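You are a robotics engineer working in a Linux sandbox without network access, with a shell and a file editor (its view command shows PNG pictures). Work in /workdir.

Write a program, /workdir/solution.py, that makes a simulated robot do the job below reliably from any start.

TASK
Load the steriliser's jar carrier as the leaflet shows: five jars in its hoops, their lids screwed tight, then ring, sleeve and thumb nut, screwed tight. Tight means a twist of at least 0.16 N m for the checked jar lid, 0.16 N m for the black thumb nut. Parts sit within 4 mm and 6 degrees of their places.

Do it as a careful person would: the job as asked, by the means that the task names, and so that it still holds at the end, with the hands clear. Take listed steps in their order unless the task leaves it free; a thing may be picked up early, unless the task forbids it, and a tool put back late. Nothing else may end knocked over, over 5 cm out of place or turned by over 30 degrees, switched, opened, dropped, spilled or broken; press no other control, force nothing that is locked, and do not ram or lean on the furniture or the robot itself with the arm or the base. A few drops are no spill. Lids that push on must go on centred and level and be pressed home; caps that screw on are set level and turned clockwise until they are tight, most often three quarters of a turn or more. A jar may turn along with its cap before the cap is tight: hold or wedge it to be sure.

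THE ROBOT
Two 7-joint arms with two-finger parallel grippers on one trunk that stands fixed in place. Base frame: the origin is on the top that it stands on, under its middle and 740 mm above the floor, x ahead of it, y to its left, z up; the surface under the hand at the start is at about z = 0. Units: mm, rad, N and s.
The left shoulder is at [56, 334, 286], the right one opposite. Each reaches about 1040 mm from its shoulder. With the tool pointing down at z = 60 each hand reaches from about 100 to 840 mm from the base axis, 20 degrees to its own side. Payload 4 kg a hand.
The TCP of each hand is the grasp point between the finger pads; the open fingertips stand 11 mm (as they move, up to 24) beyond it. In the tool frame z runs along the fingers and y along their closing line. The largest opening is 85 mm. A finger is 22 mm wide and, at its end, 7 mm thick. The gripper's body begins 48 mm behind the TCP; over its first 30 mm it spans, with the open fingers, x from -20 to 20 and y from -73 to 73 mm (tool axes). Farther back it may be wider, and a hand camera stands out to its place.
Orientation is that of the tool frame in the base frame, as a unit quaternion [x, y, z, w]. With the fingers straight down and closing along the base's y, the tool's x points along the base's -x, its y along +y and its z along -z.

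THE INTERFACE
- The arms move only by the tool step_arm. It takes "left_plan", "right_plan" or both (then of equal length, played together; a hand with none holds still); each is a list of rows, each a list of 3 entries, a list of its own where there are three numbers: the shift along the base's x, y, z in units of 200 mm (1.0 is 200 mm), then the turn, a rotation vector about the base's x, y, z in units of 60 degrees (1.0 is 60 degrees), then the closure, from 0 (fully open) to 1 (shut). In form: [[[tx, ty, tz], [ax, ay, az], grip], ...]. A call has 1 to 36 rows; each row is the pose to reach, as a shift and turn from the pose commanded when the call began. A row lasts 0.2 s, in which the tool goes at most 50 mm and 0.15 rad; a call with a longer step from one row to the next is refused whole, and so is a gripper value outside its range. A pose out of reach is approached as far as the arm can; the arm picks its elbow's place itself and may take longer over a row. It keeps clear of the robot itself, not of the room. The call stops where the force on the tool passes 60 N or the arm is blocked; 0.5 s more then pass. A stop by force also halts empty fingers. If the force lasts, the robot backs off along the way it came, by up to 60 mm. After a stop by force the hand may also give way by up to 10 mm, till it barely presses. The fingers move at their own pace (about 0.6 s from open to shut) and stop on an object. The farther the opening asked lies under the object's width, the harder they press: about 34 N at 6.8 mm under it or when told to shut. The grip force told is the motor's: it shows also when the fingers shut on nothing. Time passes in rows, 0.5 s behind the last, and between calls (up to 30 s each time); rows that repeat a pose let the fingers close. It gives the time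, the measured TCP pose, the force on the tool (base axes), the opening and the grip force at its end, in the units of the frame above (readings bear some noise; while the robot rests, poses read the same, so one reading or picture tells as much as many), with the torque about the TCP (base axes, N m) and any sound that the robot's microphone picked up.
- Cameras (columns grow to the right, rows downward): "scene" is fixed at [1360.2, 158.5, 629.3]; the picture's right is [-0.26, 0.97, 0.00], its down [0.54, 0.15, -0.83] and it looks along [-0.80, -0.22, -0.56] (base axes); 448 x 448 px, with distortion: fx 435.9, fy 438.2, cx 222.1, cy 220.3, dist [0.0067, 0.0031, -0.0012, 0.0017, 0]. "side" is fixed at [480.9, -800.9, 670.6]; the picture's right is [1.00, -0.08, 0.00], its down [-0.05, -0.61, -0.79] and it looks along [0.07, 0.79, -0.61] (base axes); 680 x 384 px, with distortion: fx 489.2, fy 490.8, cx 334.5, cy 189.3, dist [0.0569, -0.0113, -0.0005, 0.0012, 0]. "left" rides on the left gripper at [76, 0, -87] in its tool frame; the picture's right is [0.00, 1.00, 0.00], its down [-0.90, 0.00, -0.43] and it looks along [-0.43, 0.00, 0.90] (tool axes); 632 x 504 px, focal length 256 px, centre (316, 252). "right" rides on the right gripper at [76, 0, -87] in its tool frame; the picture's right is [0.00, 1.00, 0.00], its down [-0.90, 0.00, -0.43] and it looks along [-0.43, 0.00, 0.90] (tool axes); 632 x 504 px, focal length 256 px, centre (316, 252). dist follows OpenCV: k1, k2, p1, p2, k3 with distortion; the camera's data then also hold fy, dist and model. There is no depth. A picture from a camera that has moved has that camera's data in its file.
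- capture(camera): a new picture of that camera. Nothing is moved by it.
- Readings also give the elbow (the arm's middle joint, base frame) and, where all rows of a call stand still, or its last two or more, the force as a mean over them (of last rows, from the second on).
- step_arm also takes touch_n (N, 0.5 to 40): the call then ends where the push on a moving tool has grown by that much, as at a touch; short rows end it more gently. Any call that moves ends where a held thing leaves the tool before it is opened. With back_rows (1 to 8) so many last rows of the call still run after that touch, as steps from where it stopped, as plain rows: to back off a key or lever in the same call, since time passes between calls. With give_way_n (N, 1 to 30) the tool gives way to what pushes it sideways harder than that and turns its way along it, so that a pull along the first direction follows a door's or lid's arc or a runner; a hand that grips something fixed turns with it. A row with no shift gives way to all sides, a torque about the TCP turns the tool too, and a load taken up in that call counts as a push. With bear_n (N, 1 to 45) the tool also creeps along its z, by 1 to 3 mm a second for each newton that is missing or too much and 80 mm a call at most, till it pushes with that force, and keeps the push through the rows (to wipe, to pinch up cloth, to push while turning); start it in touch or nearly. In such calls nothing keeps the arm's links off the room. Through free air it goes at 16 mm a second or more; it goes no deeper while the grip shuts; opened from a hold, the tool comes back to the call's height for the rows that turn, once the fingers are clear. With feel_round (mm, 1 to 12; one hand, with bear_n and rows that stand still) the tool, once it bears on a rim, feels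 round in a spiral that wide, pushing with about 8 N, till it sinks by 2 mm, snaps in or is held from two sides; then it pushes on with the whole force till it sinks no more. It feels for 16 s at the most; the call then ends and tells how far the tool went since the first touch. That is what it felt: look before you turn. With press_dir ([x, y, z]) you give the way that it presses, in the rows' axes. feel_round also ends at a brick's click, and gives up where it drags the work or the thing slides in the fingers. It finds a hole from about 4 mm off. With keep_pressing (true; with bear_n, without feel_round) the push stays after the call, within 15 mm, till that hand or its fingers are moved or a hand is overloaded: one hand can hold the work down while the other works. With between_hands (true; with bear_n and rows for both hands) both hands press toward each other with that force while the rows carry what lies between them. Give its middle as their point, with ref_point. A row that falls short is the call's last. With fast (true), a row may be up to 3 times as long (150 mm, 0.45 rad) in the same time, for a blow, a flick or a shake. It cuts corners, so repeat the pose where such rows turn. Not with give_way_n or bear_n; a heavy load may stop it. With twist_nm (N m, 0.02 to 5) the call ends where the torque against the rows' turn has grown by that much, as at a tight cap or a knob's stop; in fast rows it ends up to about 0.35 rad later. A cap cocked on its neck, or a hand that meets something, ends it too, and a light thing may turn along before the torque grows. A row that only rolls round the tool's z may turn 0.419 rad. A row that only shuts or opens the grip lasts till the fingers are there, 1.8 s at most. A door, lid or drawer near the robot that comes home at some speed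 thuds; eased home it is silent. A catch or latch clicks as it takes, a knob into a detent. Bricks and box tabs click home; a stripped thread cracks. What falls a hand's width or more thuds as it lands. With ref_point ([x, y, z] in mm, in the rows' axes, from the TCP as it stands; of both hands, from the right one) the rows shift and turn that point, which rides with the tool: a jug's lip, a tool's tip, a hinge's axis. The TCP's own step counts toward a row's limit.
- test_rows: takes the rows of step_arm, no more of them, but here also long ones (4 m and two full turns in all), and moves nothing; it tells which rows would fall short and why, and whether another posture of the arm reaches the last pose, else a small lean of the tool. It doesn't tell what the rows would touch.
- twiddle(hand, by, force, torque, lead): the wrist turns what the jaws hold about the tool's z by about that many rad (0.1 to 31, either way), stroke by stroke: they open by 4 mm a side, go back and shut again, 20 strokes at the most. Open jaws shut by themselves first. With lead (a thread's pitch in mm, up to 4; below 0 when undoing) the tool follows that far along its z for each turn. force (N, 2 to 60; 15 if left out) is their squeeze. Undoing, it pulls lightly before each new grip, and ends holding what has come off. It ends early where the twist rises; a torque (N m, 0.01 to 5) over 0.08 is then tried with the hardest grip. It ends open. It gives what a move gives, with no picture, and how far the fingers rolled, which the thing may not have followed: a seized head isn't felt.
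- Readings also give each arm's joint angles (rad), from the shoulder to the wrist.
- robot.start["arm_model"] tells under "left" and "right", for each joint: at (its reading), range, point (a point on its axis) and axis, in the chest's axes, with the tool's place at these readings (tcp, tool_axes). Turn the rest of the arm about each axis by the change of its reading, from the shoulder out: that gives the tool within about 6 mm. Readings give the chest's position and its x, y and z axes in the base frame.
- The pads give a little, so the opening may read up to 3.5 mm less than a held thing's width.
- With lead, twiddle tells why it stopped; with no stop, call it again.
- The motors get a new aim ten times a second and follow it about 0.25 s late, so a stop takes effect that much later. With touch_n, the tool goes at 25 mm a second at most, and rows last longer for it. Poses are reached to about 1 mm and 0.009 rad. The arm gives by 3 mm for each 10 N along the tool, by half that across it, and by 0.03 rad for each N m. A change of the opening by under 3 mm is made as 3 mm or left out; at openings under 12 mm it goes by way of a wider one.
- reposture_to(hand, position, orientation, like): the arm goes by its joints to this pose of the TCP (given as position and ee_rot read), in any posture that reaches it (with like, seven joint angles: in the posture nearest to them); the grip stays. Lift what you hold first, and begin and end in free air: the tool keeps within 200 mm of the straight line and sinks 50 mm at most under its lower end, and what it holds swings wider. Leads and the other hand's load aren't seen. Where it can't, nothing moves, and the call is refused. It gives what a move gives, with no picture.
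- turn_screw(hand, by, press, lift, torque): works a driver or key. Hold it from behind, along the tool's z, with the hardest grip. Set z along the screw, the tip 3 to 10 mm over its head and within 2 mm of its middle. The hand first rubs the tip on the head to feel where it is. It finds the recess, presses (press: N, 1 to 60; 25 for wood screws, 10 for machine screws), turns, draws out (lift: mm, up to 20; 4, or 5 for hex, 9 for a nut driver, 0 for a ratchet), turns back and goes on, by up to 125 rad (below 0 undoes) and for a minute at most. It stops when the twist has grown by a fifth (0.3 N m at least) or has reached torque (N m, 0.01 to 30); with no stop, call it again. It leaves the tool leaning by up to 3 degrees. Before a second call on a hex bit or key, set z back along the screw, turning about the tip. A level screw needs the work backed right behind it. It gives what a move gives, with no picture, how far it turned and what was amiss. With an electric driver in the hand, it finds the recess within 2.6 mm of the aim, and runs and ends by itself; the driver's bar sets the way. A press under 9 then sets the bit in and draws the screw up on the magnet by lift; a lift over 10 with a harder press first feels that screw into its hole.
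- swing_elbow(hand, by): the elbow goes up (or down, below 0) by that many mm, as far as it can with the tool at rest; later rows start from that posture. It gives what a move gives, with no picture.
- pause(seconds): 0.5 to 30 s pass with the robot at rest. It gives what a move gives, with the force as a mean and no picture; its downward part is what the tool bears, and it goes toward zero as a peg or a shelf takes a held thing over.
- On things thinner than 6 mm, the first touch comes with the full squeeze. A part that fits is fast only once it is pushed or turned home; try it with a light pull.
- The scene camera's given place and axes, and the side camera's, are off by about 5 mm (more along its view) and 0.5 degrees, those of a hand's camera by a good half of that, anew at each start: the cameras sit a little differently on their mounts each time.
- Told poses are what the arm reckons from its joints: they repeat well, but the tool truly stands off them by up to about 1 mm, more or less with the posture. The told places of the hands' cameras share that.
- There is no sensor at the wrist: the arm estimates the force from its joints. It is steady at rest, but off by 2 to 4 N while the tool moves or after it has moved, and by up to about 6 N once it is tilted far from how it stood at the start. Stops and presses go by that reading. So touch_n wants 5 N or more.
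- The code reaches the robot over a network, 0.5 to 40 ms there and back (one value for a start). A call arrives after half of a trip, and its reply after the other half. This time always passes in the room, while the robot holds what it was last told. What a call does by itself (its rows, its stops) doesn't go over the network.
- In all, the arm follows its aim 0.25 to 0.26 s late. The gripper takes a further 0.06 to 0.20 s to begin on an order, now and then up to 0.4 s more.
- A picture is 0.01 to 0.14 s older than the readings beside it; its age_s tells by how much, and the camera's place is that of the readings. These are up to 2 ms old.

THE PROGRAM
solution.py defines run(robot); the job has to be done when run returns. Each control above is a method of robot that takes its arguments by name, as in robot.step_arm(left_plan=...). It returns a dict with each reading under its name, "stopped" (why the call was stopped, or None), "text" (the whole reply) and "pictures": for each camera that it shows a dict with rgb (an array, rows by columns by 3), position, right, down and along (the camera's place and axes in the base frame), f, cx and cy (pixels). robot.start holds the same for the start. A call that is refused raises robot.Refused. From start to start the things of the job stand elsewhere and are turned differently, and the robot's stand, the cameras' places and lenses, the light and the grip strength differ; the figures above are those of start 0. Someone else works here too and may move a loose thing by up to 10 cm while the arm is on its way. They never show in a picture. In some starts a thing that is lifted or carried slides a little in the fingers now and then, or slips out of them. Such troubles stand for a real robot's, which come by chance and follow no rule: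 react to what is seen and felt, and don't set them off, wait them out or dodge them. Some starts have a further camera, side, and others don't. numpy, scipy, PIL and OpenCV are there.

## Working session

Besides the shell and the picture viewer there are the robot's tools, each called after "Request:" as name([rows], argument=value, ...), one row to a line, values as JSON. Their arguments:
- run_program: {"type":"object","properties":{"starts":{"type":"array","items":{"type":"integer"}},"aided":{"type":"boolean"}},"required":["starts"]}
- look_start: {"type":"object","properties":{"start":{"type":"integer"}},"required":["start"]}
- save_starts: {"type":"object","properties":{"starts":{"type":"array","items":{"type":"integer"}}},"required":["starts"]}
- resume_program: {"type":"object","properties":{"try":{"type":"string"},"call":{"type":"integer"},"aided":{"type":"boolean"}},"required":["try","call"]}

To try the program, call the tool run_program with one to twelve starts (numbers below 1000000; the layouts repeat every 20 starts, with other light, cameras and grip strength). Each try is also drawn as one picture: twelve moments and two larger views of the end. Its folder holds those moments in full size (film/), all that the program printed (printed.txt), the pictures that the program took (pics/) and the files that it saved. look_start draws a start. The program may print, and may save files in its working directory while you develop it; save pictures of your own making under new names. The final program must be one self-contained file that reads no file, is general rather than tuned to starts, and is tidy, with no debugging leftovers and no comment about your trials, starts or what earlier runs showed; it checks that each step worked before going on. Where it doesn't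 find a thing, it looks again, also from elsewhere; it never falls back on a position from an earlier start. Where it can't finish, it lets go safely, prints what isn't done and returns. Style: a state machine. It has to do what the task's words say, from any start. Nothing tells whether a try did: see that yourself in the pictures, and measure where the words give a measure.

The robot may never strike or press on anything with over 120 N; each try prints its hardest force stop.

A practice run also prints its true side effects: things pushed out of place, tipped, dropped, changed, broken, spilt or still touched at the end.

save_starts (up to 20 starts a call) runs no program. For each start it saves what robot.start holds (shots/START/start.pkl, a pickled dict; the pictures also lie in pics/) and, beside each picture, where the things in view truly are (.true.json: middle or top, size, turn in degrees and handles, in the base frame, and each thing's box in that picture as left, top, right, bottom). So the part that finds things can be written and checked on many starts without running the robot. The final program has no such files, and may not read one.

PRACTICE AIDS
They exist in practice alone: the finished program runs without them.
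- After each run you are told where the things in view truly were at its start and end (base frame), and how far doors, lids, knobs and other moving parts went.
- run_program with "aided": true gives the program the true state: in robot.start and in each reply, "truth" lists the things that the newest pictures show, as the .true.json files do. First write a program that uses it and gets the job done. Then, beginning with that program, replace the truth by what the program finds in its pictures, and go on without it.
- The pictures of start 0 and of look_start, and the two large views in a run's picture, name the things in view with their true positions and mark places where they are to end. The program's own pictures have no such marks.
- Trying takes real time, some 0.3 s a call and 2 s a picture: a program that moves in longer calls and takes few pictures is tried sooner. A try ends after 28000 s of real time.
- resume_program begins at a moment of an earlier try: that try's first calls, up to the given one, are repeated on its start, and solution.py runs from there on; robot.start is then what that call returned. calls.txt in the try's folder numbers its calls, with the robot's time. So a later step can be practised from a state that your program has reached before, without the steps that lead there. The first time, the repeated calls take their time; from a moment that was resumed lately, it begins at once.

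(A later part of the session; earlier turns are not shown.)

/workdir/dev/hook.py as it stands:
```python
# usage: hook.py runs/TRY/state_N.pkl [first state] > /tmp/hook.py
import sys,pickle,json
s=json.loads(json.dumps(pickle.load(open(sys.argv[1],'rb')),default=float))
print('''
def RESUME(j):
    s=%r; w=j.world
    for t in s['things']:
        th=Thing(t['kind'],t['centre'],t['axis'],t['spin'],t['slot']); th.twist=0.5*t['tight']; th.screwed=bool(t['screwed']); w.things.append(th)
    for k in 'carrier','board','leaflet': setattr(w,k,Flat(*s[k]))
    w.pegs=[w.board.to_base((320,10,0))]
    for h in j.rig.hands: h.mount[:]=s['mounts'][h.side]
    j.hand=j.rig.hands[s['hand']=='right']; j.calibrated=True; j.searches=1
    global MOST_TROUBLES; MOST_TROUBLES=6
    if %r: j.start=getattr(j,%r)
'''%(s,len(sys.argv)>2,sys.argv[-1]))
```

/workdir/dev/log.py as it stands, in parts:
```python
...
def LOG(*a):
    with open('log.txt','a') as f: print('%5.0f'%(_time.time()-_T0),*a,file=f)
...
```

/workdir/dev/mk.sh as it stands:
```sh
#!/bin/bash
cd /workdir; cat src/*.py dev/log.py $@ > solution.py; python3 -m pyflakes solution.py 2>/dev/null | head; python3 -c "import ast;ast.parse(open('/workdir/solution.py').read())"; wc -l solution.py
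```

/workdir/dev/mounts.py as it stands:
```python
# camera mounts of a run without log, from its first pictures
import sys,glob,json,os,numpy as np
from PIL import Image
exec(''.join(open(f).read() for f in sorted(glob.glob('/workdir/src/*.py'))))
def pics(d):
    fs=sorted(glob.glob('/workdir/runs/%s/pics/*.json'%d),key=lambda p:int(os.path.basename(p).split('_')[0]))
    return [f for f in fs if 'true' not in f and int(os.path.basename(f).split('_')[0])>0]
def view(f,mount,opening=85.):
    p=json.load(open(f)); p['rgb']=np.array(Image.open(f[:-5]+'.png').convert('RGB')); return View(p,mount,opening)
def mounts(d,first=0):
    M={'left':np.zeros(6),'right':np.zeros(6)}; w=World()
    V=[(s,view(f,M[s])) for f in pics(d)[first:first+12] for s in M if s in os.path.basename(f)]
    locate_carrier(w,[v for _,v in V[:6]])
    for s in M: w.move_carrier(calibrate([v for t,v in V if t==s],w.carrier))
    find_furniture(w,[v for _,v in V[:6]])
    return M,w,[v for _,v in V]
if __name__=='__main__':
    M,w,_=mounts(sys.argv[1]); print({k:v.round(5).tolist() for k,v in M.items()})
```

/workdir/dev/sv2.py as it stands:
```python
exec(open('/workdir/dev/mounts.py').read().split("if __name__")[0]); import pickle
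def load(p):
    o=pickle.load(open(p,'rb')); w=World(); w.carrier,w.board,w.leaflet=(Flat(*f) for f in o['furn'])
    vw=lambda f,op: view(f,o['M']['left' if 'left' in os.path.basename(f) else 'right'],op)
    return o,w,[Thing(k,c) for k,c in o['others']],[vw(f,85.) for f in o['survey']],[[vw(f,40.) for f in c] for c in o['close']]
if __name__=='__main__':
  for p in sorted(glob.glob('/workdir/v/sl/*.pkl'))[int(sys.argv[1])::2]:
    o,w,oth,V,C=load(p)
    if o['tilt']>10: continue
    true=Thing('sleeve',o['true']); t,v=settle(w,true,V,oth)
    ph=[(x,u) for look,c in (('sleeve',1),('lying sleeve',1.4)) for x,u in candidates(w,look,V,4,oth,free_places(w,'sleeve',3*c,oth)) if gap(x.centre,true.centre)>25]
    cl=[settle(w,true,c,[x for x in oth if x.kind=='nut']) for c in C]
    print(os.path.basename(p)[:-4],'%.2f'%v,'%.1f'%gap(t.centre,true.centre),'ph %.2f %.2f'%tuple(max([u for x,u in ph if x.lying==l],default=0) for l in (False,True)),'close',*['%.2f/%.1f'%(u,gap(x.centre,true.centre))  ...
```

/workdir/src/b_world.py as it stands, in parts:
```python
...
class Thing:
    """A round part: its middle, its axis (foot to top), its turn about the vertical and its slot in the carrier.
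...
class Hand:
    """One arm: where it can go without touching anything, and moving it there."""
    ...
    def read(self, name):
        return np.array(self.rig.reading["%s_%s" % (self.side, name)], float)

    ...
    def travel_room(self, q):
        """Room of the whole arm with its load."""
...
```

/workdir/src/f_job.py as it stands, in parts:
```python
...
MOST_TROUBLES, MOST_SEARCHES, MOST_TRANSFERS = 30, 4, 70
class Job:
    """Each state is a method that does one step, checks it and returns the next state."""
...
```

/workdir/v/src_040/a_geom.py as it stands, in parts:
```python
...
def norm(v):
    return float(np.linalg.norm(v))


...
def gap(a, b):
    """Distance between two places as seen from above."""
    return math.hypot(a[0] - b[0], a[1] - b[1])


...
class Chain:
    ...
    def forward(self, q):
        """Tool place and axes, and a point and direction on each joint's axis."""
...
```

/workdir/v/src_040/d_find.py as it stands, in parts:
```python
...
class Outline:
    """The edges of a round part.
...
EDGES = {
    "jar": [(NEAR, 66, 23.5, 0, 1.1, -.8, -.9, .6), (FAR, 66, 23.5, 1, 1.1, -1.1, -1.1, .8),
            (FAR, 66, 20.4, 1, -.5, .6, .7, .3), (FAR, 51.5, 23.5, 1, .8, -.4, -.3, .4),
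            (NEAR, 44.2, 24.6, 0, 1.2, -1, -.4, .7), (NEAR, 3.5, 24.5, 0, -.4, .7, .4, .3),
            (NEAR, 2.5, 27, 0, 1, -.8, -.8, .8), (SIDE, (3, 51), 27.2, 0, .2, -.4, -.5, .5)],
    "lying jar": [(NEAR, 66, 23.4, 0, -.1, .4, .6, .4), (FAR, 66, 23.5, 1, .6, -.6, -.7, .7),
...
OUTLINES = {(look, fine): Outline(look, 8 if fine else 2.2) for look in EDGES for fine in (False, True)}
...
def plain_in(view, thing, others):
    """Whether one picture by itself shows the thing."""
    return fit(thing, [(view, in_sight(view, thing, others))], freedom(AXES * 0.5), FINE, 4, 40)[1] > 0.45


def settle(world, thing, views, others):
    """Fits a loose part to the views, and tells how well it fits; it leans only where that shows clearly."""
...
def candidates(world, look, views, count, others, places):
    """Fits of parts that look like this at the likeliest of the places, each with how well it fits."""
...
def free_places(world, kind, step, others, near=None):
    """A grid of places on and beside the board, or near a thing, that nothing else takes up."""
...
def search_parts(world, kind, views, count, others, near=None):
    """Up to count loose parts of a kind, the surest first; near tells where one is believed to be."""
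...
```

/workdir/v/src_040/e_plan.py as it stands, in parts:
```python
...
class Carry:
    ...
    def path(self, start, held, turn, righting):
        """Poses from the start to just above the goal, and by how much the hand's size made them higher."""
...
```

```bash
cd /workdir && cat > dev/sv3.py <<'EOF'
exec(open('/workdir/dev/sv2.py').read().split("if __name__=='__main__':\n  for")[0])
k=int(sys.argv[1]); EDGES['sleeve']=EDGES['sleeve'][:2]*k+EDGES['sleeve'][2:]
for fine in False,True: OUTLINES['sleeve',fine]=Outline('sleeve',8 if fine else 2.2)
for d in '041_start227 030_start108 034_start203 028_start63 033_start112 040_start214 030_start107 033_start116 033_start114 040_start218 029_start83 028_start67 029_start88 041_start228 030_start103'.split():
    o,w,oth,V,C=load('/workdir/v/sl/%s.pkl'%d); true=Thing('sleeve',o['true']); t,v=settle(w,true,V,oth)
    ph=[(x,u) for x,u in candidates(w,'sleeve',V,4,oth,free_places(w,'sleeve',3,oth)) if gap(x.centre,true.centre)>25]
    cl=[settle(w,true,c,[x for x in oth if x.kind=='nut']) for c in C]
    print(k,d,'%.2f'%v,'%.1f'%gap(t.centre,true.centre),'ph %.2f %.2f'%tuple(max([u for x,u in ph if x.lying==l],default=0) for l in (False,True)),'close',*['%.2f/%.1f'%(u,gap(x.centre,true.centre)) for x,u in cl],flush=True)
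EOF
export OMP_NUM_THREADS=1 OPENBLAS_NUM_THREADS=1; (python3 dev/sv3.py 1 > /tmp/a.txt & python3 dev/sv3.py 3 > /tmp/b.txt; wait); paste /tmp/a.txt <(cut -d' ' -f3- /tmp/b.txt) | cut -c3- | column -t -s$'\t'
```

```text
bash: column: command not found
```

```bash
paste -d'|' /tmp/a.txt <(cut -d' ' -f3- /tmp/b.txt) | cut -c3-
```

```text
041_start227 0.59 0.6 ph 0.13 0.43 close 0.49/0.7 0.35/2.9 0.64/0.6|0.69 0.5 ph 0.00 0.46 close 0.60/0.5 0.50/0.3 0.71/0.4
030_start108 0.77 1.0 ph 0.00 0.65 close 1.00/0.6|0.97 1.1 ph 0.00 0.65 close 0.99/0.7
034_start203 0.81 0.6 ph 0.00 0.36 close 1.15/0.5|0.89 0.6 ph 0.00 0.48 close 1.17/0.6
028_start63 0.83 2.1 ph 0.00 0.47 close 1.04/1.0|0.88 2.0 ph 0.00 0.39 close 1.06/0.9
033_start112 0.85 1.8 ph 0.00 0.00 close 0.97/1.8|0.90 1.7 ph 0.00 0.00 close 1.01/1.8
040_start214 0.90 0.7 ph 0.00 0.37 close 0.72/0.9|0.95 0.8 ph 0.00 0.42 close 0.80/0.9
030_start107 1.15 1.1 ph 0.00 0.36 close 0.73/0.4|1.12 1.0 ph 0.00 0.46 close 0.83/0.5
033_start116 1.11 0.5 ph 0.00 0.52 close 0.74/0.3|1.07 0.4 ph 0.00 0.52 close 0.72/3.0
033_start114 0.97 1.2 ph 0.00 0.43 close 0.84/0.9|0.94 1.2 ph 0.00 0.43 close 0.90/1.0
040_start218 0.99 1.1 ph 0.38 0.61 close 1.29/0.9|1.00 1.1 ph 0.00 0.61 close 1.29/1.0
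029_start83 0.99 1.3 ph 0.36 0.30 close 0.98/1.5|0.97 1.2 ph 0.43 0.35 close 0.97/1.4
028_start67 1.05 0.5 ph 0.34 0.32 close 0.92/1.0|1.05 0.5 ph 0.00 0.44 close 0.92/0.8
029_start88 0.99 0.7 ph 0.00 0.69 close 0.96/1.2|1.04 0.7 ph 0.00 0.69 close 0.97/1.2
041_start228 0.97 0.3 ph 0.00 0.67 close 1.09/0.3|0.98 0.3 ph 0.00 0.67 close 1.06/0.4
030_start103 1.14 0.7 ph 0.33 0.33 close 1.26/0.5|1.14 0.7 ph 0.41 0.48 close 1.27/0.4
```

```bash
cd /workdir && cat > dev/sv4.py <<'EOF'
exec(open('/workdir/dev/sv2.py').read().split("if __name__=='__main__':\n  for")[0])
E0=EDGES['sleeve']; res={k:[] for k in (1,2,3)}
for p in sorted(glob.glob('/workdir/v/sl/*.pkl'))[int(sys.argv[1])::2]:
    o=pickle.load(open(p,'rb'))
    if o['tilt']>10 or not o['close']: continue
    o,w,oth,V,C=load(p); true=Thing('sleeve',o['true']); oth=[x for x in oth if x.kind=='nut']
    for k in res:
        EDGES['sleeve']=E0[:2]*k+E0[2:]
        for fine in False,True: OUTLINES['sleeve',fine]=Outline('sleeve',8 if fine else 2.2)
        for c in C:
            f=search_parts(w,'sleeve',c,1,oth,Thing('sleeve',true.centre+(1,-1,0)))
            ok=bool(f) and all(plain_in(v,f[0],oth) for v in c)
            res[k].append((os.path.basename(p)[:-4],round(norm(f[0].centre-true.centre),1) if ok else 99,round(f[0].tilt,2) if f else 0))
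for k,r in res.items(): print(k,len(r),'mean %.2f'%np.mean([e for _,e,_ in r if e<99]),[x for x in r if x[1]>2 or x[2]>.05])
EOF
export OMP_NUM_THREADS=1 OPENBLAS_NUM_THREADS=1; (timeout 560 python3 dev/sv4.py 0 > /tmp/a.txt 2>&1 & timeout 560 python3 dev/sv4.py 1 > /tmp/b.txt 2>&1; wait); cat /tmp/a.txt /tmp/b.txt
```

```text
1 35 mean 0.79 [('041_start227', 99, 0), ('041_start227', 99, 0)]
2 35 mean 0.88 [('033_start116', 3.0, 0.0), ('041_start227', 99, 0)]
3 35 mean 0.89 [('033_start116', 3.0, 0.0), ('041_start227', 99, 0)]
1 35 mean 0.94 [('041_start240', 6.2, 0.05)]
2 35 mean 0.93 [('041_start240', 6.5, 0.05)]
3 35 mean 0.93 [('041_start240', 6.9, 0.05)]
```

```bash
cd /workdir && ls runs/033_start114/state_*.pkl | sed 's/.*state_//; s/.pkl//' | sort -n | tr '\n' ' ' | grep -o "4[0-9][0-9] .*5[0-4][0-9] "; python3 dev/hook.py runs/033_start114/state_503.pkl choose > /tmp/hook.py; cat >> /tmp/hook.py <<'EOF'
_R0=RESUME
def RESUME(j):
    _R0(j); j.inspector=j.hand
    global MOST_TROUBLES; MOST_TROUBLES=1
_as=Hand.assume
def _assume(self,q,pose,depth=0):
    try: _as(self,q,pose)
    except Trouble as t:
        a=self.joints; path=self.chain.forward(np.linspace(a,q,9))[0]
        LOG('SPLIT',depth,self.side,np.round(a,2),np.round(q,2),'z',np.round(path[:,2]),'off',np.round(np.linalg.norm(path-np.linspace(path[0],path[-1],9),axis=1)),'room',np.round(self.travel_room(np.linspace(a,q,9))))
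        if depth>2 or 'refused' not in str(t): raise
        m=(a+q)/2; p,R,_,_=self.chain.forward(m); _assume(self,m,(p[0],R[0]),depth+1); _assume(self,q,pose,depth+1)
Hand.assume=_assume
def _stop(self): print('DEV STOP'); return None
Job.tighten_lid=_stop; Job.leave=_stop
EOF
dev/mk.sh /tmp/hook.py; sed -n 499,507p runs/033_start114/calls.txt
```

```text
421 447 475 503 529 
2557 solution.py
499 801.8 s step_arm
500 803.1 s step_arm
501 804.3 s step_arm
502 805.2 s step_arm
503 810.6 s reposture_to
504 811.6 s step_arm
505 816.4 s reposture_to
506 818.6 s reposture_to
507 820.6 s reposture_to
```

```bash
cd /workdir && ls && cat dev/final.sh dev/mk.sh && wc -l src/*.py && cat /tmp/hook.py; ls runs | tail -20
```

```text
dev
pics
runs
shots
solution.py
src
start0
v
#!/bin/bash
cd /workdir; cat src/*.py > solution.py; python3 -c "import ast;ast.parse(open('/workdir/solution.py').read())"; awk 'length>120' solution.py; wc -l solution.py; md5sum solution.py
#!/bin/bash
cd /workdir; cat src/*.py dev/log.py $@ > solution.py; python3 -m pyflakes solution.py 2>/dev/null | head; python3 -c "import ast;ast.parse(open('/workdir/solution.py').read())"; wc -l solution.py
   171 src/a_geom.py
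   599 src/b_world.py
   208 src/c_view.py
   570 src/d_find.py
   376 src/e_plan.py
   528 src/f_job.py
  2452 total

def RESUME(j):
    s={'things': [{'kind': 'ring', 'centre': [632.7367853229531, 110.99464436345096, 23.0], 'axis': [0.0, 0.0, 1.0], 'spin': 1.09, 'slot': None, 'tight': False, 'screwed': False}, {'kind': 'jar', 'centre': [472.20302695635206, -74.32159927245503, 53.4], 'axis': [0.0, 0.0, 1.0], 'spin': 0.0, 'slot': 4, 'tight': False, 'screwed': False}, {'kind': 'jar', 'centre': [529.3240442486041, -20.047190645333483, 53.4], 'axis': [0.0, 0.0, 1.0], 'spin': 0.0, 'slot': 0, 'tight': False, 'screwed': False}, {'kind': 'jar', 'centre': [414.7709805887029, 37.91999049695209, 53.4], 'axis': [0.0, 0.0, 1.0], 'spin': 0.0, 'slot': 2, 'tight': False, 'screwed': False}, {'kind': 'jar', 'centre': [492.2052579477983, 50.00584256453686, 53.4], 'axis': [0.0, 0.0, 1.0], 'spin': 0.0, 'slot': 1, 'tight': False, 'screwed': False}, {'kind': 'jar', 'centre': [401.92338737369823, -39.08792469007087, 53.4], 'axis': [0.0, 0.0, 1.0], 'spin': 0.0, 'slot': 3, 'tight': False, 'screwed': False}, {'kind': 'lid', 'centre': [492.2052579477983, 50.00584256453686, 83.48951087551664], 'axis': [0.0, 0.0, 1.0], 'spin': -0.15507461052857074, 'slot': 1, 'tight': True, 'screwed': 1.0}, {'kind': 'lid', 'centre': [401.92338737369823, -39.08792469007087, 83.21730684244261], 'axis': [0.0, 0.0, 1.0], 'spin': -0.15507461052857083, 'slot': 3, 'tight': True, 'screwed': 1.0}, {'kind': 'lid', 'centre': [529.3240442486041, -20.047190645333483, 83.05], 'axis': [0.0, 0.0, 1.0], 'spin': -0.15507461052857074, 'slot': 0, 'tight': True, 'screwed': 1.0}, {'kind': 'lid', 'centre': [472.20302695635206, -74.32159927245503, 83.144050378256], 'axis': [0.0, 0.0, 1.0], 'spin': -0.1550746105285708, 'slot': 4, 'tight': False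, 'screwed': 1.0}, {'kind': 'lid', 'centre': [414.7709805887029, 37.91999049695209, 83.05], 'axis': [0.0, 0.0, 1.0], 'spin': -0.1550746105285708, 'slot': 2, 'tight': False, 'screwed': 1.0}, {'kind': 'nut', 'centre': [841.0135761125135, 189.16302923819399, 8.5], 'axis': [0.0, 0.0, 1.0], 'spin': 0.0, 'slot': None, 'tight': False, 'screwed': False}, {'kind': 'sleeve', 'centre': [770.6732103177596, 195.2767233702341, 20.0], 'axis': [0.0, 0.0, 1.0], 'spin': 0.0, 'slot': None, 'tight': False, 'screwed': False}], 'carrier': [461.68709578551204, -10.722916108702998, -0.15507461052857074], 'board': [486.83145671221496, -33.9991468219322, 0.783911585531474], 'leaflet': [258.8922918939773, 224.66569121763786, 0.9303809341126023], 'mounts': {'left': [0.8739307265162599, -1.5888334605960823, -1.421491009591841, -0.0006246903431519944, 0.0004706762644845474, -0.000421035676694731], 'right': [1.4658668777553332, -0.994263775775005, -2.0744226299085446, -0.00024949111028437794, -0.0026329380954478337, -0.0039197673245011996]}, 'hand': 'left', 'load': None, 'carried': None, 'held': None, 'pose': [524.8, -16.2, 202.8], 'state': 'choose'}; w=j.world
    for t in s['things']:
        th=Thing(t['kind'],t['centre'],t['axis'],t['spin'],t['slot']); th.twist=0.5*t['tight']; th.screwed=bool(t['screwed']); w.things.append(th)
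    for k in 'carrier','board','leaflet': setattr(w,k,Flat(*s[k]))
    w.pegs=[w.board.to_base((320,10,0))]
    for h in j.rig.hands: h.mount[:]=s['mounts'][h.side]
    j.hand=j.rig.hands[s['hand']=='right']; j.calibrated=True; j.searches=1
    global MOST_TROUBLES; MOST_TROUBLES=6
    if True: j.start=getattr(j,'choose')

_R0=RESUME
def RESUME(j):
    _R0(j); j.inspector=j.hand
    global MOST_TROUBLES; MOST_TROUBLES=1
_as=Hand.assume
def _assume(self,q,pose,depth=0):
    try: _as(self,q,pose)
    except Trouble as t:
        a=self.joints; path=self.chain.forward(np.linspace(a,q,9))[0]
        LOG('SPLIT',depth,self.side,np.round(a,2),np.round(q,2),'z',np.round(path[:,2]),'off',np.round(np.linalg.norm(path-np.linspace(path[0],path[-1],9),axis=1)),'room',np.round(self.travel_room(np.linspace(a,q,9))))
        if depth>2 or 'refused' not in str(t): raise
        m=(a+q)/2; p,R,_,_=self.chain.forward(m); _assume(self,m,(p[0],R[0]),depth+1); _assume(self,q,pose,depth+1)
Hand.assume=_assume
def _stop(self): print('DEV STOP'); return None
Job.tighten_lid=_stop; Job.leave=_stop
040_start217
040_start218
040_start219
040_start220
040_start221
040_start222
040_start224
041_start223
041_start225
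041_start226
041_start227
041_start228
041_start229
041_start230
041_start231
041_start237
041_start238
041_start240
041_start241
042_start231
```

```bash
cd /workdir && cat src/b_world.py
```

```text
# ---------------------------------------------------------------- the things and the room they take

SIZES = {"jar": (27.0, 66.0), "lid": (26.0, 10.5), "ring": (74.0, 22.0), "sleeve": (10.0, 40.0), "nut": (16.0, 17.0),
         "post": (4.0, 70.0)}
COUNTS = {"jar": 5, "lid": 5, "ring": 1, "sleeve": 1, "nut": 1}
HUB_RADIUS, RING_THICKNESS, COLLAR_RADIUS = 11.0, 3.0, 8.5
BOARD_TOP, BOARD_HALF = 12.0, vec(345, 170)
PLATE_TOP, PLATE_RADIUS = 20.4, 103.0
HOOP_TOP, HOOP_RADIUS, HOOP_CIRCLE = 48.0, 33.0, 66.0
POST_TOP, POST_RADIUS = 171.0, 4.0
SEATS = {"jar": PLATE_TOP, "lid": 80.3, "ring": 88.3, "sleeve": 110.3, "nut": 159.0}
ENTRIES = {"jar": HOOP_TOP, "lid": 86.4, "ring": POST_TOP, "sleeve": POST_TOP, "nut": POST_TOP, "post": POST_TOP}
SCREWED_DOWN = {"lid": 77.8, "nut": 150.6}
LEAFLET_SIZE, LEAFLET_LEAN = vec(420, 193, 265), 133.0
EASY_REACH, TABLE_SIDE, SHELF_TOP = 695.0, 625.0, 385.0
FIFTH = 2 * np.pi / 5
TIGHT = 0.16


class Trouble(Exception):
    """A step did not work out."""


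class Thing:
    """A round part: its middle, its axis (foot to top), its turn about the vertical and its slot in the carrier.

    Of a lid or the nut it is also noted whether it is screwed down, and the twist that it has withstood.
    """

    def __init__(self, kind, centre, axis=UP, spin=0.0, slot=None):
        self.kind, self.centre, self.axis, self.spin = kind, np.array(centre, float), unit(axis), spin
        self.radius, self.height = SIZES[kind]
        self.slot, self.screwed, self.twist = slot, False, 0.0

    @property
    def fitted(self):
        return self.slot is not None

    @property
    def tight(self):
        return self.twist >= TIGHT

    @property
    def flat(self):
        return self.kind in ("lid", "nut", "ring")

    @property
    def tilt(self):
        return angle_between(self.axis, UP)

    @property
    def leaning(self):
        return abs(math.sin(2 * self.tilt)) > 0.38

    @property
    def lying(self):
        return self.tilt > 0.7 and not self.flat

    @property
    def overturned(self):
        return self.tilt > 2.1 and self.flat

    @property
    def sense(self):
        return -1 if self.overturned else 1

    @property
    def look(self):
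        """The name of its outline; a sleeve with one end raised shows that end as a standing one does."""
        return "lying " + self.kind if self.lying and (self.kind == "jar" or self.tilt > 1.35) else self.kind

    @property
    def top(self):
        return self.centre + self.axis * self.height / 2

    @property
    def foot(self):
        return self.centre - self.axis * self.height / 2

    @property
    def grip_width(self):
        return 2 * (HUB_RADIUS if self.kind == "ring" else self.radius)

    def moved(self, R, shift):
        spin = bearing(swing(UP, R @ self.axis).T @ R @ swing(UP, self.axis) @ heading(self.spin))
        return Thing(self.kind, R @ self.centre + shift, R @ self.axis, spin)

    def levelled(self, floor):
        """The same thing standing on a floor with the end that is lower now."""
        return Thing(self.kind, at_height(self.centre, floor + self.height / 2), self.sense * UP, self.spin)

    def held_from(self, pose):
        """The same thing in the frame of a tool pose."""
        return self.moved(pose[1].T, -pose[1].T @ pose[0])

    def adopt(self, other):
        self.centre, self.axis, self.spin = other.centre, other.axis, other.spin

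    def cylinders(self):
        if self.kind != "ring":
            return [(self.centre, self.axis, self.radius, self.height / 2)]
        return [(self.centre, self.axis, HUB_RADIUS, self.height / 2),
                (self.foot + self.axis * RING_THICKNESS / 2, self.axis, self.radius, RING_THICKNESS / 2)]

    def shell(self):
        """Points on the outside, for clearance checks."""
        rims = [circle(c + a * h * end, a, r, 12 if r < 40 else 30)
                for c, a, r, h in self.cylinders() for end in ((-1, 0, 1) if h > 10 else (-1, 1))]
        return np.vstack(rims + [self.foot[None]])


def circle(centre, axis, radius, count):
    u, v = across(axis)
    t = np.arange(count)[:, None] * 2 * np.pi / count
    return centre + radius * (np.cos(t) * u + np.sin(t) * v)


class Flat:
    """The place and turn of something that stands level: carrier, board or leaflet."""

    def __init__(self, x, y, yaw):
        self.centre, self.yaw = vec(x, y, 0), float(yaw)

    def to_base(self, local):
        return np.asarray(local) @ rot(self.yaw * UP).T + self.centre

    def to_local(self, points):
        return (np.asarray(points) - self.centre) @ rot(self.yaw * UP)


def box_distance(local, half):
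    d = np.abs(local) - half
    return np.linalg.norm(np.maximum(d, 0), axis=-1) + np.minimum(d.max(-1), 0)


class World:
    """What is known of the table."""

    def __init__(self):
        self.things = []
        self.carrier = self.board = self.leaflet = None
        self.pegs = []

    def of(self, kind, fitted=None):
        return [t for t in self.things if t.kind == kind and fitted in (None, t.fitted)]

    def fitted(self):
        return [t for t in self.things if t.fitted]

    def in_slot(self, kind, slot):
        return next((t for t in self.of(kind) if t.slot == slot), None)

    def free_slots(self, kind):
        return [slot for slot in range(COUNTS[kind]) if self.in_slot(kind, slot) is None]

    def hoop(self, slot):
        return self.carrier.centre + HOOP_CIRCLE * heading(self.carrier.yaw + slot * FIFTH)

    def seat(self, kind, slot):
        """A part as it stands when it has just been set in its slot."""
        place = self.hoop(slot) if kind in ("jar", "lid") else self.carrier.centre
        if kind == "lid" and self.in_slot("jar", slot):
            place = self.in_slot("jar", slot).centre
        return Thing(kind, at_height(place, SEATS[kind] + SIZES[kind][1] / 2), UP, self.carrier.yaw, slot)

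    def move_carrier(self, carrier):
        """Takes a new place of the carrier over, for the parts in it as well."""
        old = self.carrier or carrier
        self.carrier = Flat(*carrier.centre[:2], old.yaw + wrap(5 * (carrier.yaw - old.yaw)) / 5)
        R = rot((self.carrier.yaw - old.yaw) * UP)
        for thing in self.fitted():
            thing.adopt(thing.moved(R, carrier.centre - R @ old.centre))

    def ring_turn(self, ring):
        """How far the ring's spokes are turned from the hoops."""
        return wrap(5 * (ring.spin - self.carrier.yaw)) / 5

    def within_board(self, p):
        """How far a place lies inside the board's edge; below zero outside."""
        return -float(box_distance(self.board.to_local(p)[:2], BOARD_HALF))

    def floor(self, p):
        return BOARD_TOP if self.within_board(p) > 0 else 0.0

    def distance(self, points, skip=()):
        """Distance of points from the nearest thing; skip may name things, "floor" and "carrier"."""
        shapes = [(vec(-90, 0, 330), unit(vec(-0.3, 0, 1)), 75, 400), (vec(0, 0, 45), UP, 75, 45)]
        shapes += [c for t in self.things if t not in skip for c in t.cylinders()]
        shapes += [(at_height(peg, 19), UP, 5, 7) for peg in self.pegs]
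        if self.carrier is not None and "carrier" not in skip:
            standing = [(self.carrier.centre, PLATE_RADIUS, PLATE_TOP), (self.carrier.centre, POST_RADIUS, POST_TOP)]
            standing += [(self.hoop(slot), HOOP_RADIUS, HOOP_TOP) for slot in range(COUNTS["jar"])]
            shapes += [(at_height(place, top / 2), UP, radius, top / 2) for place, radius, top in standing]
        centres, axes, radii, halves = (np.array(column) for column in zip(*shapes))
        flat = points.reshape(-1, 3)
        along = flat @ axes.T - (centres * axes).sum(1)
        square = (flat ** 2).sum(1)[:, None] - 2 * flat @ centres.T + (centres ** 2).sum(1)
        side, end = np.sqrt(np.maximum(square - along ** 2, 0)) - radii, np.abs(along) - halves
        d = np.where((side > 0) & (end > 0), np.sqrt(side ** 2 + end ** 2), np.maximum(side, end)).min(1)
        d = np.minimum(d, np.maximum(TABLE_SIDE - np.abs(flat[:, 1]), flat[:, 2] - SHELF_TOP))
        if "floor" not in skip:
            d = np.minimum(d, flat[:, 2])
            if self.board is not None:
                d = np.minimum(d, box_distance(self.board.to_local(flat), vec(*BOARD_HALF, BOARD_TOP)))
        return np.minimum(d, self.leaflet_distance(flat)).reshape(points.shape[:-1])

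    def relief(self, places, reach, skip=()):
        """Height of the highest thing within reach of each place."""
        places = np.pad(places[..., :2], [(0, 0)] * (places.ndim - 1) + [(0, 1)])
        discs = [(vec(60, 330, 0), 65, 400), (vec(60, -330, 0), 65, 400), (vec(0, 0, 0), 90, 400),
                 (self.carrier.centre, PLATE_RADIUS, HOOP_TOP), (self.carrier.centre, POST_RADIUS, POST_TOP)]
        discs += [(peg, 5, 26) for peg in self.pegs]
        for centre, axis, radius, half in [c for t in self.things if t not in skip for c in t.cylinders()]:
            lean = math.hypot(*axis[:2])
            discs.append((centre, math.hypot(radius, half * lean), centre[2] + half * abs(axis[2]) + radius * lean))
        height = np.where(box_distance(self.board.to_local(places)[..., :2], BOARD_HALF) < reach, BOARD_TOP, 0.0)
        for centre, radius, top in discs:
            near = np.linalg.norm(places[..., :2] - centre[:2], axis=-1) < radius + reach
            height = np.where(near, np.maximum(height, top), height)
        near = box_distance(self.leaflet.to_local(places)[..., :2], LEAFLET_SIZE[:2] / 2) < reach + 25
        return np.where(near, LEAFLET_SIZE[2], height)

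    def low_way(self, start, goal, reach, skip, shoulder, cell=10.0):
        """A way, as seen from above, that keeps over low ground, over the board and within an arm's reach."""
        low = np.minimum(start, goal)[:2] - 260
        count = ((np.maximum(start, goal)[:2] + 260 - low) / cell).astype(int)
        places = low + cell * np.stack(np.indices(count), axis=-1)
        inside = -box_distance(self.board.to_local(np.pad(places, ((0, 0), (0, 0), (0, 1))))[..., :2], BOARD_HALF)
        toll = 1 + np.clip(1 - inside / 50, 0, 3) + np.maximum(self.relief(places, reach + 7, skip) - 14, 0) / 6
        farthest = max(EASY_REACH, gap(start, shoulder), gap(goal, shoulder))
        toll += np.maximum(np.linalg.norm(places - shoulder[:2], axis=-1) - farthest, 0)
        index = np.arange(toll.size).reshape(toll.shape)[2:-2, 2:-2].ravel()
        hops = [(0, 1), (1, 0), (1, 1), (1, -1), (1, 2), (1, -2), (2, 1), (2, -1)]
        ends = np.concatenate([index + i * count[1] + j for i, j in hops])
        lengths = np.repeat([math.hypot(*hop) for hop in hops], len(index))
        index = np.tile(index, len(hops))
        graph = sparse.csr_matrix((lengths * (toll.flat[index] + toll.flat[ends]), (index, ends)), (toll.size,) * 2)
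        first, last = (np.ravel_multi_index(np.round((p[:2] - low) / cell).astype(int), count) for p in (start, goal))
        before = dijkstra(graph, False, first, return_predecessors=True)[1]
        nodes = [last]
        while nodes[-1] != first:
            nodes.append(before[nodes[-1]])
        way = np.vstack([start[:2], places.reshape(-1, 2)[nodes[-2:0:-1]], goal[:2]])
        way[1:-1] = ndimage.uniform_filter1d(way, 3, axis=0)[1:-1]
        return way

    def leaflet_distance(self, points):
        """The leaflet leans back towards its +y; until it is found it may be anywhere."""
        _, depth, height = LEAFLET_SIZE
        if self.leaflet is None:
            return points[:, 2] - height + 10
        local = self.leaflet.to_local(points)
        face = (local + (0, depth / 2, 0)) @ unit(vec(0, -height, LEAFLET_LEAN))
        return np.maximum(box_distance(local - UP * height / 2, LEAFLET_SIZE / 2), face) - 4


# ---------------------------------------------------------------- the arms

FULL_OPENING, SQUEEZE, RETREAT = 85.0, 8.0, 50.0


def fingertip(opening):
    """How far the fingertips stand beyond the TCP."""
    return float(np.interp(opening, [0, 20, 32, 52, 60, 72, 85], [24, 24, 23.3, 20.5, 18.7, 15.4, 11]))


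def hand_spheres(opening):
    """Spheres (x, y, z, radius) in the tool frame that cover the gripper."""
    y, tip, shut = opening / 2, fingertip(opening), 1 - opening / FULL_OPENING
    half = [(x, y + out, tip - back, 0) for x in (-11, 0, 11)
            for out, back in ((0, 0), (7, 0), (0, 12), (12, 10), (0, 25), (13, 24), (0, 38), (14, 38))]
    outer = np.linspace(vec(y + 24, tip - 54), vec(62 - 7 * shut ** 2, -88 + 23 * shut), 4)
    inner = np.linspace(vec(y + 8, tip - 48), vec(13, -82), 4)
    half += [(x, a, b, 10) for x in (-8, 8) for a, b in np.vstack([outer, inner])]
    half += [(0, 10, -66, 18), (0, 28, -82, 20), (-42, 4, -92, 15), (-42, 4, -110, 15), (58, 24, -153, 25)]
    half += [(27 * math.cos(a), 27 * math.sin(a), -108, 13) for a in np.radians([22, 67, 112, 157])]
    middle = [(82, 0, -99, 20), (52, 0, -114, 11), (58, 0, -153, 25)]
    middle += [(0, 0, z, 41) for z in (-135, -170, -205, -240, -275)]
    return np.vstack([half, np.array(half) * vec(1, -1, 1, 1), middle])


def link_spheres(points):
    """Centres and radii of spheres that cover the links, from the foot to the wrist."""
    shoulder, elbow, wrist = points[:, 1], points[:, 3], points[:, 5]
    foot = points[:, 0] * vec(1, 1, 0)
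    centres = [foot + UP * z for z in (25, 70, 115, 160, 205)] + [shoulder]
    centres += [shoulder + (elbow - shoulder) * k / 7 for k in range(1, 8)]
    centres += [elbow + (wrist - elbow) * k / 6 for k in range(1, 7)]
    radii = vec(58, 58, 56, 56, 62, 80, 70, 60, 54, 54, 58, 66, 76, 64, 54, 48, 48, 52, 60)
    return np.stack(centres, axis=1), radii


def between(start, end, count):
    """Evenly spaced poses after start, up to end."""
    turn = rotvec(end[1] @ start[1].T)
    return [(start[0] + (end[0] - start[0]) * k / count, rot(turn * k / count) @ start[1])
            for k in range(1, count + 1)]


def steps_between(start, end, shift, turn):
    return int(max(norm(end[0] - start[0]) / shift, norm(rotvec(end[1] @ start[1].T)) / turn)) + 1


class Rig:
    """The robot with its newest reading."""

    def __init__(self, robot, world):
        self.robot, self.world, self.reading = robot, world, robot.start
        self.hands = [Hand(self, "left"), Hand(self, "right")]

    def call(self, name, **arguments):
        try:
            reply = getattr(self.robot, name)(**arguments)
        except self.robot.Refused as refusal:
            raise Trouble("%s was refused: %s" % (name, refusal))
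        self.reading = {**self.reading, **reply}
        return reply


class Hand:
    """One arm: where it can go without touching anything, and moving it there."""

    def __init__(self, rig, side):
        self.rig, self.world, self.side = rig, rig.world, side
        self.chain = Chain(rig.reading["arm_model"][side], np.array(rig.reading["chest position"]))
        self.aim, self.asked = self.pose, self.opening
        self.load = self.held = None
        self.mount = np.zeros(6)
        way = 1 if side == "left" else -1
        self.parked = min(self.chain.postures(vec(300, 500 * way, 410), tool(-0.6 * way)), key=lambda q: abs(q[2]))
        self.random = np.random.default_rng(0)

    def read(self, name):
        return np.array(self.rig.reading["%s_%s" % (self.side, name)], float)

    @property
    def pose(self):
        return self.read("position"), Rotation.from_quat(self.read("ee_rot")).as_matrix()

    @property
    def joints(self):
        return self.read("joint angles")

    @property
    def opening(self):
        return float(self.read("gripper_width"))

    def twist_about(self, place):
        """The torque on the tool about the vertical through a place."""
        return float((self.read("torque") + np.cross((self.pose[0] - place) / 1000, self.read("wrist_force")))[2])

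    @property
    def carried(self):
        return self.held.moved(self.pose[1], self.pose[0])

    def take(self, thing):
        """Notes that the fingers have closed on a thing, which centres it between them."""
        self.load, self.held = thing, thing.held_from(self.pose)
        spin = self.carried.spin
        self.held.centre[1], self.held.axis = 0, unit(self.held.axis * (1, 0, 1))
        self.held = Thing(thing.kind, self.carried.centre, self.carried.axis, spin).held_from(self.pose)

    def still_holds(self):
        """Whether the load is in the fingers. They feel for one that has slid, as it may hang loosely by its top."""
        if self.load is not None and not self.grips(self.load):
            self.set_opening(max(self.opening - SQUEEZE, 4))
            held = self.held
            hanging = held.centre + held.axis * ((UP * fingertip(self.opening) - held.top) @ held.axis)
            self.held = Thing(held.kind, hanging, held.axis, held.spin)
        return self.load is not None and self.presses

    @property
    def presses(self):
        return self.read("gripper_force") > 2

    def grips(self, thing):
        """Whether the fingers press on something as wide as this thing."""
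        return self.read("gripper_force") > 10 and -4 < self.opening - thing.grip_width < 3

    def look(self):
        return View(self.rig.call("capture", camera=self.side)["pictures"][self.side], self.mount, self.opening)

    @property
    def other(self):
        return next(hand for hand in self.rig.hands if hand is not self)

    def spheres(self, q, opening=None):
        p, R, points, _ = self.chain.forward(q)
        hand = hand_spheres(self.opening if opening is None else opening)
        links, radii = link_spheres(points)
        return p[:, None] + hand[:, :3] @ R.transpose(0, 2, 1), hand[:, 3], links, radii

    def link_room(self, q, beside=None):
        """Room from the arm's links to the things and to the robot itself, the other arm being parked or beside."""
        hand, hand_radii, links, radii = self.spheres(q)
        room = (self.world.distance(links[:, 6:]) - radii[6:]).min(1)
        big = hand_radii >= 15
        moving, moving_radii = np.hstack([links[:, 6:], hand[:, big]]), np.r_[radii[6:], hand_radii[big]]
        own = np.linalg.norm(moving[:, 11:, None] - links[:, None, :8], axis=-1) - moving_radii[11:, None] - radii[:8]
        theirs, _, their_links, _ = self.other.spheres(self.other.parked if beside is None else beside)
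        fixed = np.vstack([their_links[0], theirs[0, big]])
        fixed_radii = np.r_[radii[:6] - 10, radii[6:] + 25, hand_radii[big] + 25]
        apart = np.linalg.norm(moving[:, :, None] - fixed, axis=-1) - moving_radii[:, None] - fixed_radii
        return np.minimum(room, np.minimum(own.min((1, 2)) + 10, apart.min((1, 2))))

    def travel_room(self, q):
        """Room of the whole arm with its load."""
        p, R, _, _ = self.chain.forward(q)
        hand = hand_spheres(self.opening)
        if self.load is not None:
            hand = np.vstack([hand, np.pad(self.held.shell(), ((0, 0), (0, 1)))])
        points = p[:, None] + hand[:, :3] @ R.transpose(0, 2, 1)
        room = (self.world.distance(points, [self.load]) - hand[:, 3]).min(1)
        return np.minimum(room, self.link_room(q, self.other.joints))

    def follow(self, q, poses, spare=1.0):
        """Of postures at the first pose, those that get along straight lines through the others with some spare."""
        start = q = q[self.link_room(q) > 2 + 5 * spare] if len(q) else q
        slack = self.chain.slack(q)
        for a, b in zip(poses, poses[1:]):
            for p, R in between(a, b, steps_between(a, b, 60, 0.5)):
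                if not len(q):
                    break
                q, good = self.chain.refine(q, p, R)
                good &= (self.chain.slack(q) > 0.05 + 0.07 * spare) & (q[:, 3] > 0.25 + 0.2 * spare)
                good &= self.link_room(q) > 2 + 5 * spare
                start, q, slack = start[good], q[good], np.minimum(slack, self.chain.slack(q))[good]
        return start, slack

    def posture_for(self, poses, origin=None):
        """The best posture from which to go through these poses, and its cost; None where there is none."""
        q, slack = self.follow(self.chain.postures(*poses[0]), poses)
        if not len(q):
            return None, math.inf
        origin = self.joints if origin is None else origin
        change = np.abs(q - origin)
        cost = (change.max(1) + 0.15 * change.sum(1) + 0.8 * np.abs(q[:, 2]) + 6 * np.maximum(0.3 - slack, 0)
                + 3 * np.maximum(0.7 - q[:, 3], 0) + np.maximum(50 - self.link_room(q), 0) / 25)
        return q[cost.argmin()], float(cost.min())

    def trace(self, poses, **stops):
        """Passes through poses, one in each row; tells whether a stop that was asked for ended that."""
        grip = float(np.clip(1 - self.asked / FULL_OPENING, 0, 1))
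        for first in range(0, len(poses), 36):
            part, (p, R) = poses[first:first + 36], self.aim
            rows = [[((q - p) / 200).tolist(), (rotvec(S @ R.T) / (np.pi / 3)).tolist(), grip] for q, S in part]
            stopped = self.rig.call("step_arm", **{self.side + "_plan": rows}, **stops)["stopped"]
            if not stops and not stopped and not self.is_at(part[-1]):
                self.rig.call("pause", seconds=1.0)
            missed = not stops and not self.is_at(part[-1])
            self.aim = self.pose if stopped or missed else part[-1]
            if missed or stopped and (not stops or self.load is not None and "left the tool" in stopped):
                raise Trouble("the %s hand did not get where it was sent (%s)" % (self.side, stopped))
            if stopped:
                return True
        return False

    def is_at(self, pose):
        return norm(self.pose[0] - pose[0]) < 3.5 and norm(rotvec(self.pose[1] @ pose[1].T)) < 0.04

    def line(self, p=None, R=None, opening=None, pace=45.0, turn=0.14, dwell=0, **stops):
        goal = (self.aim[0] if p is None else np.array(p, float), self.aim[1] if R is None else R)
        self.asked = self.asked if opening is None else float(np.clip(opening, 0, FULL_OPENING))
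        return self.trace(between(self.aim, goal, steps_between(self.aim, goal, pace, turn)) + [goal] * dwell, **stops)

    def set_opening(self, opening):
        self.line(opening=opening, dwell=1, twist_nm=2)

    def reach(self, pose):
        """Brings the open fingers round a thing, and stops if they meet it."""
        if self.line(*pose, pace=8, touch_n=10) and norm(self.pose[0] - pose[0]) > 3:
            raise Trouble("the %s fingers met something on their way" % self.side)

    def lower(self, z):
        """Goes down to a height, or until the load rests on something."""
        self.line(at_height(self.aim[0], z), pace=5, touch_n=6)

    def push(self, **means):
        """Bears lightly on the load, and then stays wherever that has taken the hand."""
        self.line(bear_n=8, **means)
        self.assume(self.joints, self.pose)

    def grip(self, thing):
        self.set_opening(thing.grip_width - SQUEEZE)
        if not self.grips(thing):
            raise Trouble("the %s fingers did not close on the %s" % (self.side, thing.kind))

    def let_go(self, back=RETREAT):
        """Opens the fingers and draws them back along themselves, and off the post if they are round that."""
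        if self.presses:
            self.set_opening(self.opening + 11)
        self.load = None
        p = self.aim[0] - back * self.aim[1][:, 2]
        if self.world.carrier is not None and gap(p, self.world.carrier.centre) < 25:
            p[2] = max(p[2], POST_TOP + 44)
        if self.line(p, pace=30, twist_nm=2):
            self.line(p, pace=30, twist_nm=2)

    def free_between(self, a, b, room):
        """Whether the way keeps the wanted room, or near its two ends at least the room that there is."""
        count = int(np.abs(b - a).max() / 0.12 + np.abs(b - a)[:4].max() / 0.03) + 2
        q = np.linspace(a, b, count)
        moved = np.linalg.norm(self.chain.forward(q)[0][:, None] - room[0], axis=-1)
        needed = np.minimum(room[2], (room[1] + 0.025 * min(room[2], 6) * moved).min(1))
        return all((self.travel_room(q[i::4]) >= needed[i::4]).all() for i in range(min(4, count)))

    def raised(self, q, lift):
        """A posture like q with the hand higher, or as much of that as the arm allows."""
        p, R, _, _ = self.chain.forward(q)
        up, good = self.chain.refine(q, p[0] + UP * lift, R[0], 14)
        if good[0] and self.chain.slack(up)[0] > 0.08 and up[0, 3] > 0.25:
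            return up[0]
        return q - vec(0, np.sign(q[1]) * lift / max(gap(p[0], self.chain.shoulder), 300), 0, 0, 0, 0, 0)

    def route(self, goal, margin):
        """Postures to pass on a free way to the goal posture."""
        start = self.joints
        ends = np.array([start, goal])
        room = (self.chain.forward(ends)[0], self.travel_room(ends) - (1 if margin > 2 else 5), margin)
        if room[1][1] < -4 * (margin <= 2):
            return None

        def shortened(way):
            kept = [way[0]]
            for here, after in zip(way[1:], way[2:]):
                if not self.free_between(kept[-1], after, room):
                    kept.append(here)
            return kept[1:] + [goal]

        if self.free_between(start, goal, room):
            return [goal]
        heights = room[0][:, 2]
        for level in sorted(set(heights.max() + vec(0, 45, 100)) | {240, 300, 370, 440}):
            tops = [self.raised(q, level - z) if level > z + 10 else q for q, z in zip((start, goal), heights)]
            way = [start, *tops, goal]
            if all(a is b or self.free_between(a, b, room) for a, b in zip(way, way[1:])):
                return shortened(way)
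        way = self.explored(start, goal, room)
        return way and shortened(way)

    def explored(self, start, goal, room):
        """A way found by growing short free steps at random from both ends until they can be joined, or None."""
        trees = [[[q]] + [[q, up] for up in (self.raised(q, lift) for lift in (40, 120, 240))
                          if self.free_between(q, up, room)] for q in (start, goal)]
        for k in range(400):
            own, other = trees[k % 2], trees[1 - k % 2]
            aim = (start + goal) / 2 + self.random.normal(size=7) * vec(0.9, 0.6, 0.9, 0.6, 0.8, 0.7, 1)
            way = min(own, key=lambda way: norm(way[-1] - aim))
            q = way[-1] + 0.5 * unit(aim - way[-1])
            if self.chain.slack(q) > 0.1 and q[3] > 0.3 and self.free_between(way[-1], q, room):
                own.append(way + [q])
                rest = min(other, key=lambda way: norm(way[-1] - q))
                if self.free_between(q, rest[-1], room):
                    return (own[-1] + rest[::-1])[::-1 if k % 2 else 1]
        return None

    def travel(self, goal):
        """Goes to a posture through free air, in pieces short enough to be followed as planned."""
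        way = self.route(goal, 25) or self.route(goal, 14) or self.route(goal, 6) or self.route(goal, 1)
        if way is None:
            raise Trouble("the %s arm has no free way" % self.side)
        for q in way:
            start = self.joints
            if np.abs(q - start).max() < 0.01:
                continue
            for piece in np.linspace(start, q, self.pieces(start, q) + 1)[1:]:
                p, R, _, _ = self.chain.forward(piece)
                self.assume(piece, (p[0], R[0]))

    def assume(self, q, pose):
        """Goes by the joints to a pose, in the posture nearest to q."""
        stopped = self.rig.call("reposture_to", hand=self.side, position=pose[0].tolist(), like=q.tolist(),
                                orientation=Rotation.from_matrix(pose[1]).as_quat().tolist())["stopped"]
        self.aim = pose
        if stopped or norm(self.pose[0] - pose[0]) > 4:
            self.aim = self.pose
            raise Trouble("the %s arm was held up on its way (%s)" % (self.side, stopped))

    def pieces(self, a, b):
        for count in range(1, 6):
            path = self.chain.forward(np.linspace(a, b, 8 * count + 1))[0]
            parts = [path[8 * i:8 * i + 9] for i in range(count)]
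            if all(np.linalg.norm(part - np.linspace(part[0], part[-1], 9), axis=1).max() < 130
                   and part[:, 2].min() > min(part[0, 2], part[-1, 2]) - 30 for part in parts):
                return count
        return 6

    def park(self):
        if norm(self.pose[0] - self.chain.forward(self.parked)[0][0]) > 10:
            self.travel(self.parked)

    def go(self, poses):
        """Goes to the first of these poses in a posture from which the others can be reached."""
        q, _ = self.posture_for(poses)
        if q is None:
            raise Trouble("the %s hand cannot reach there" % self.side)
        self.travel(q)
```

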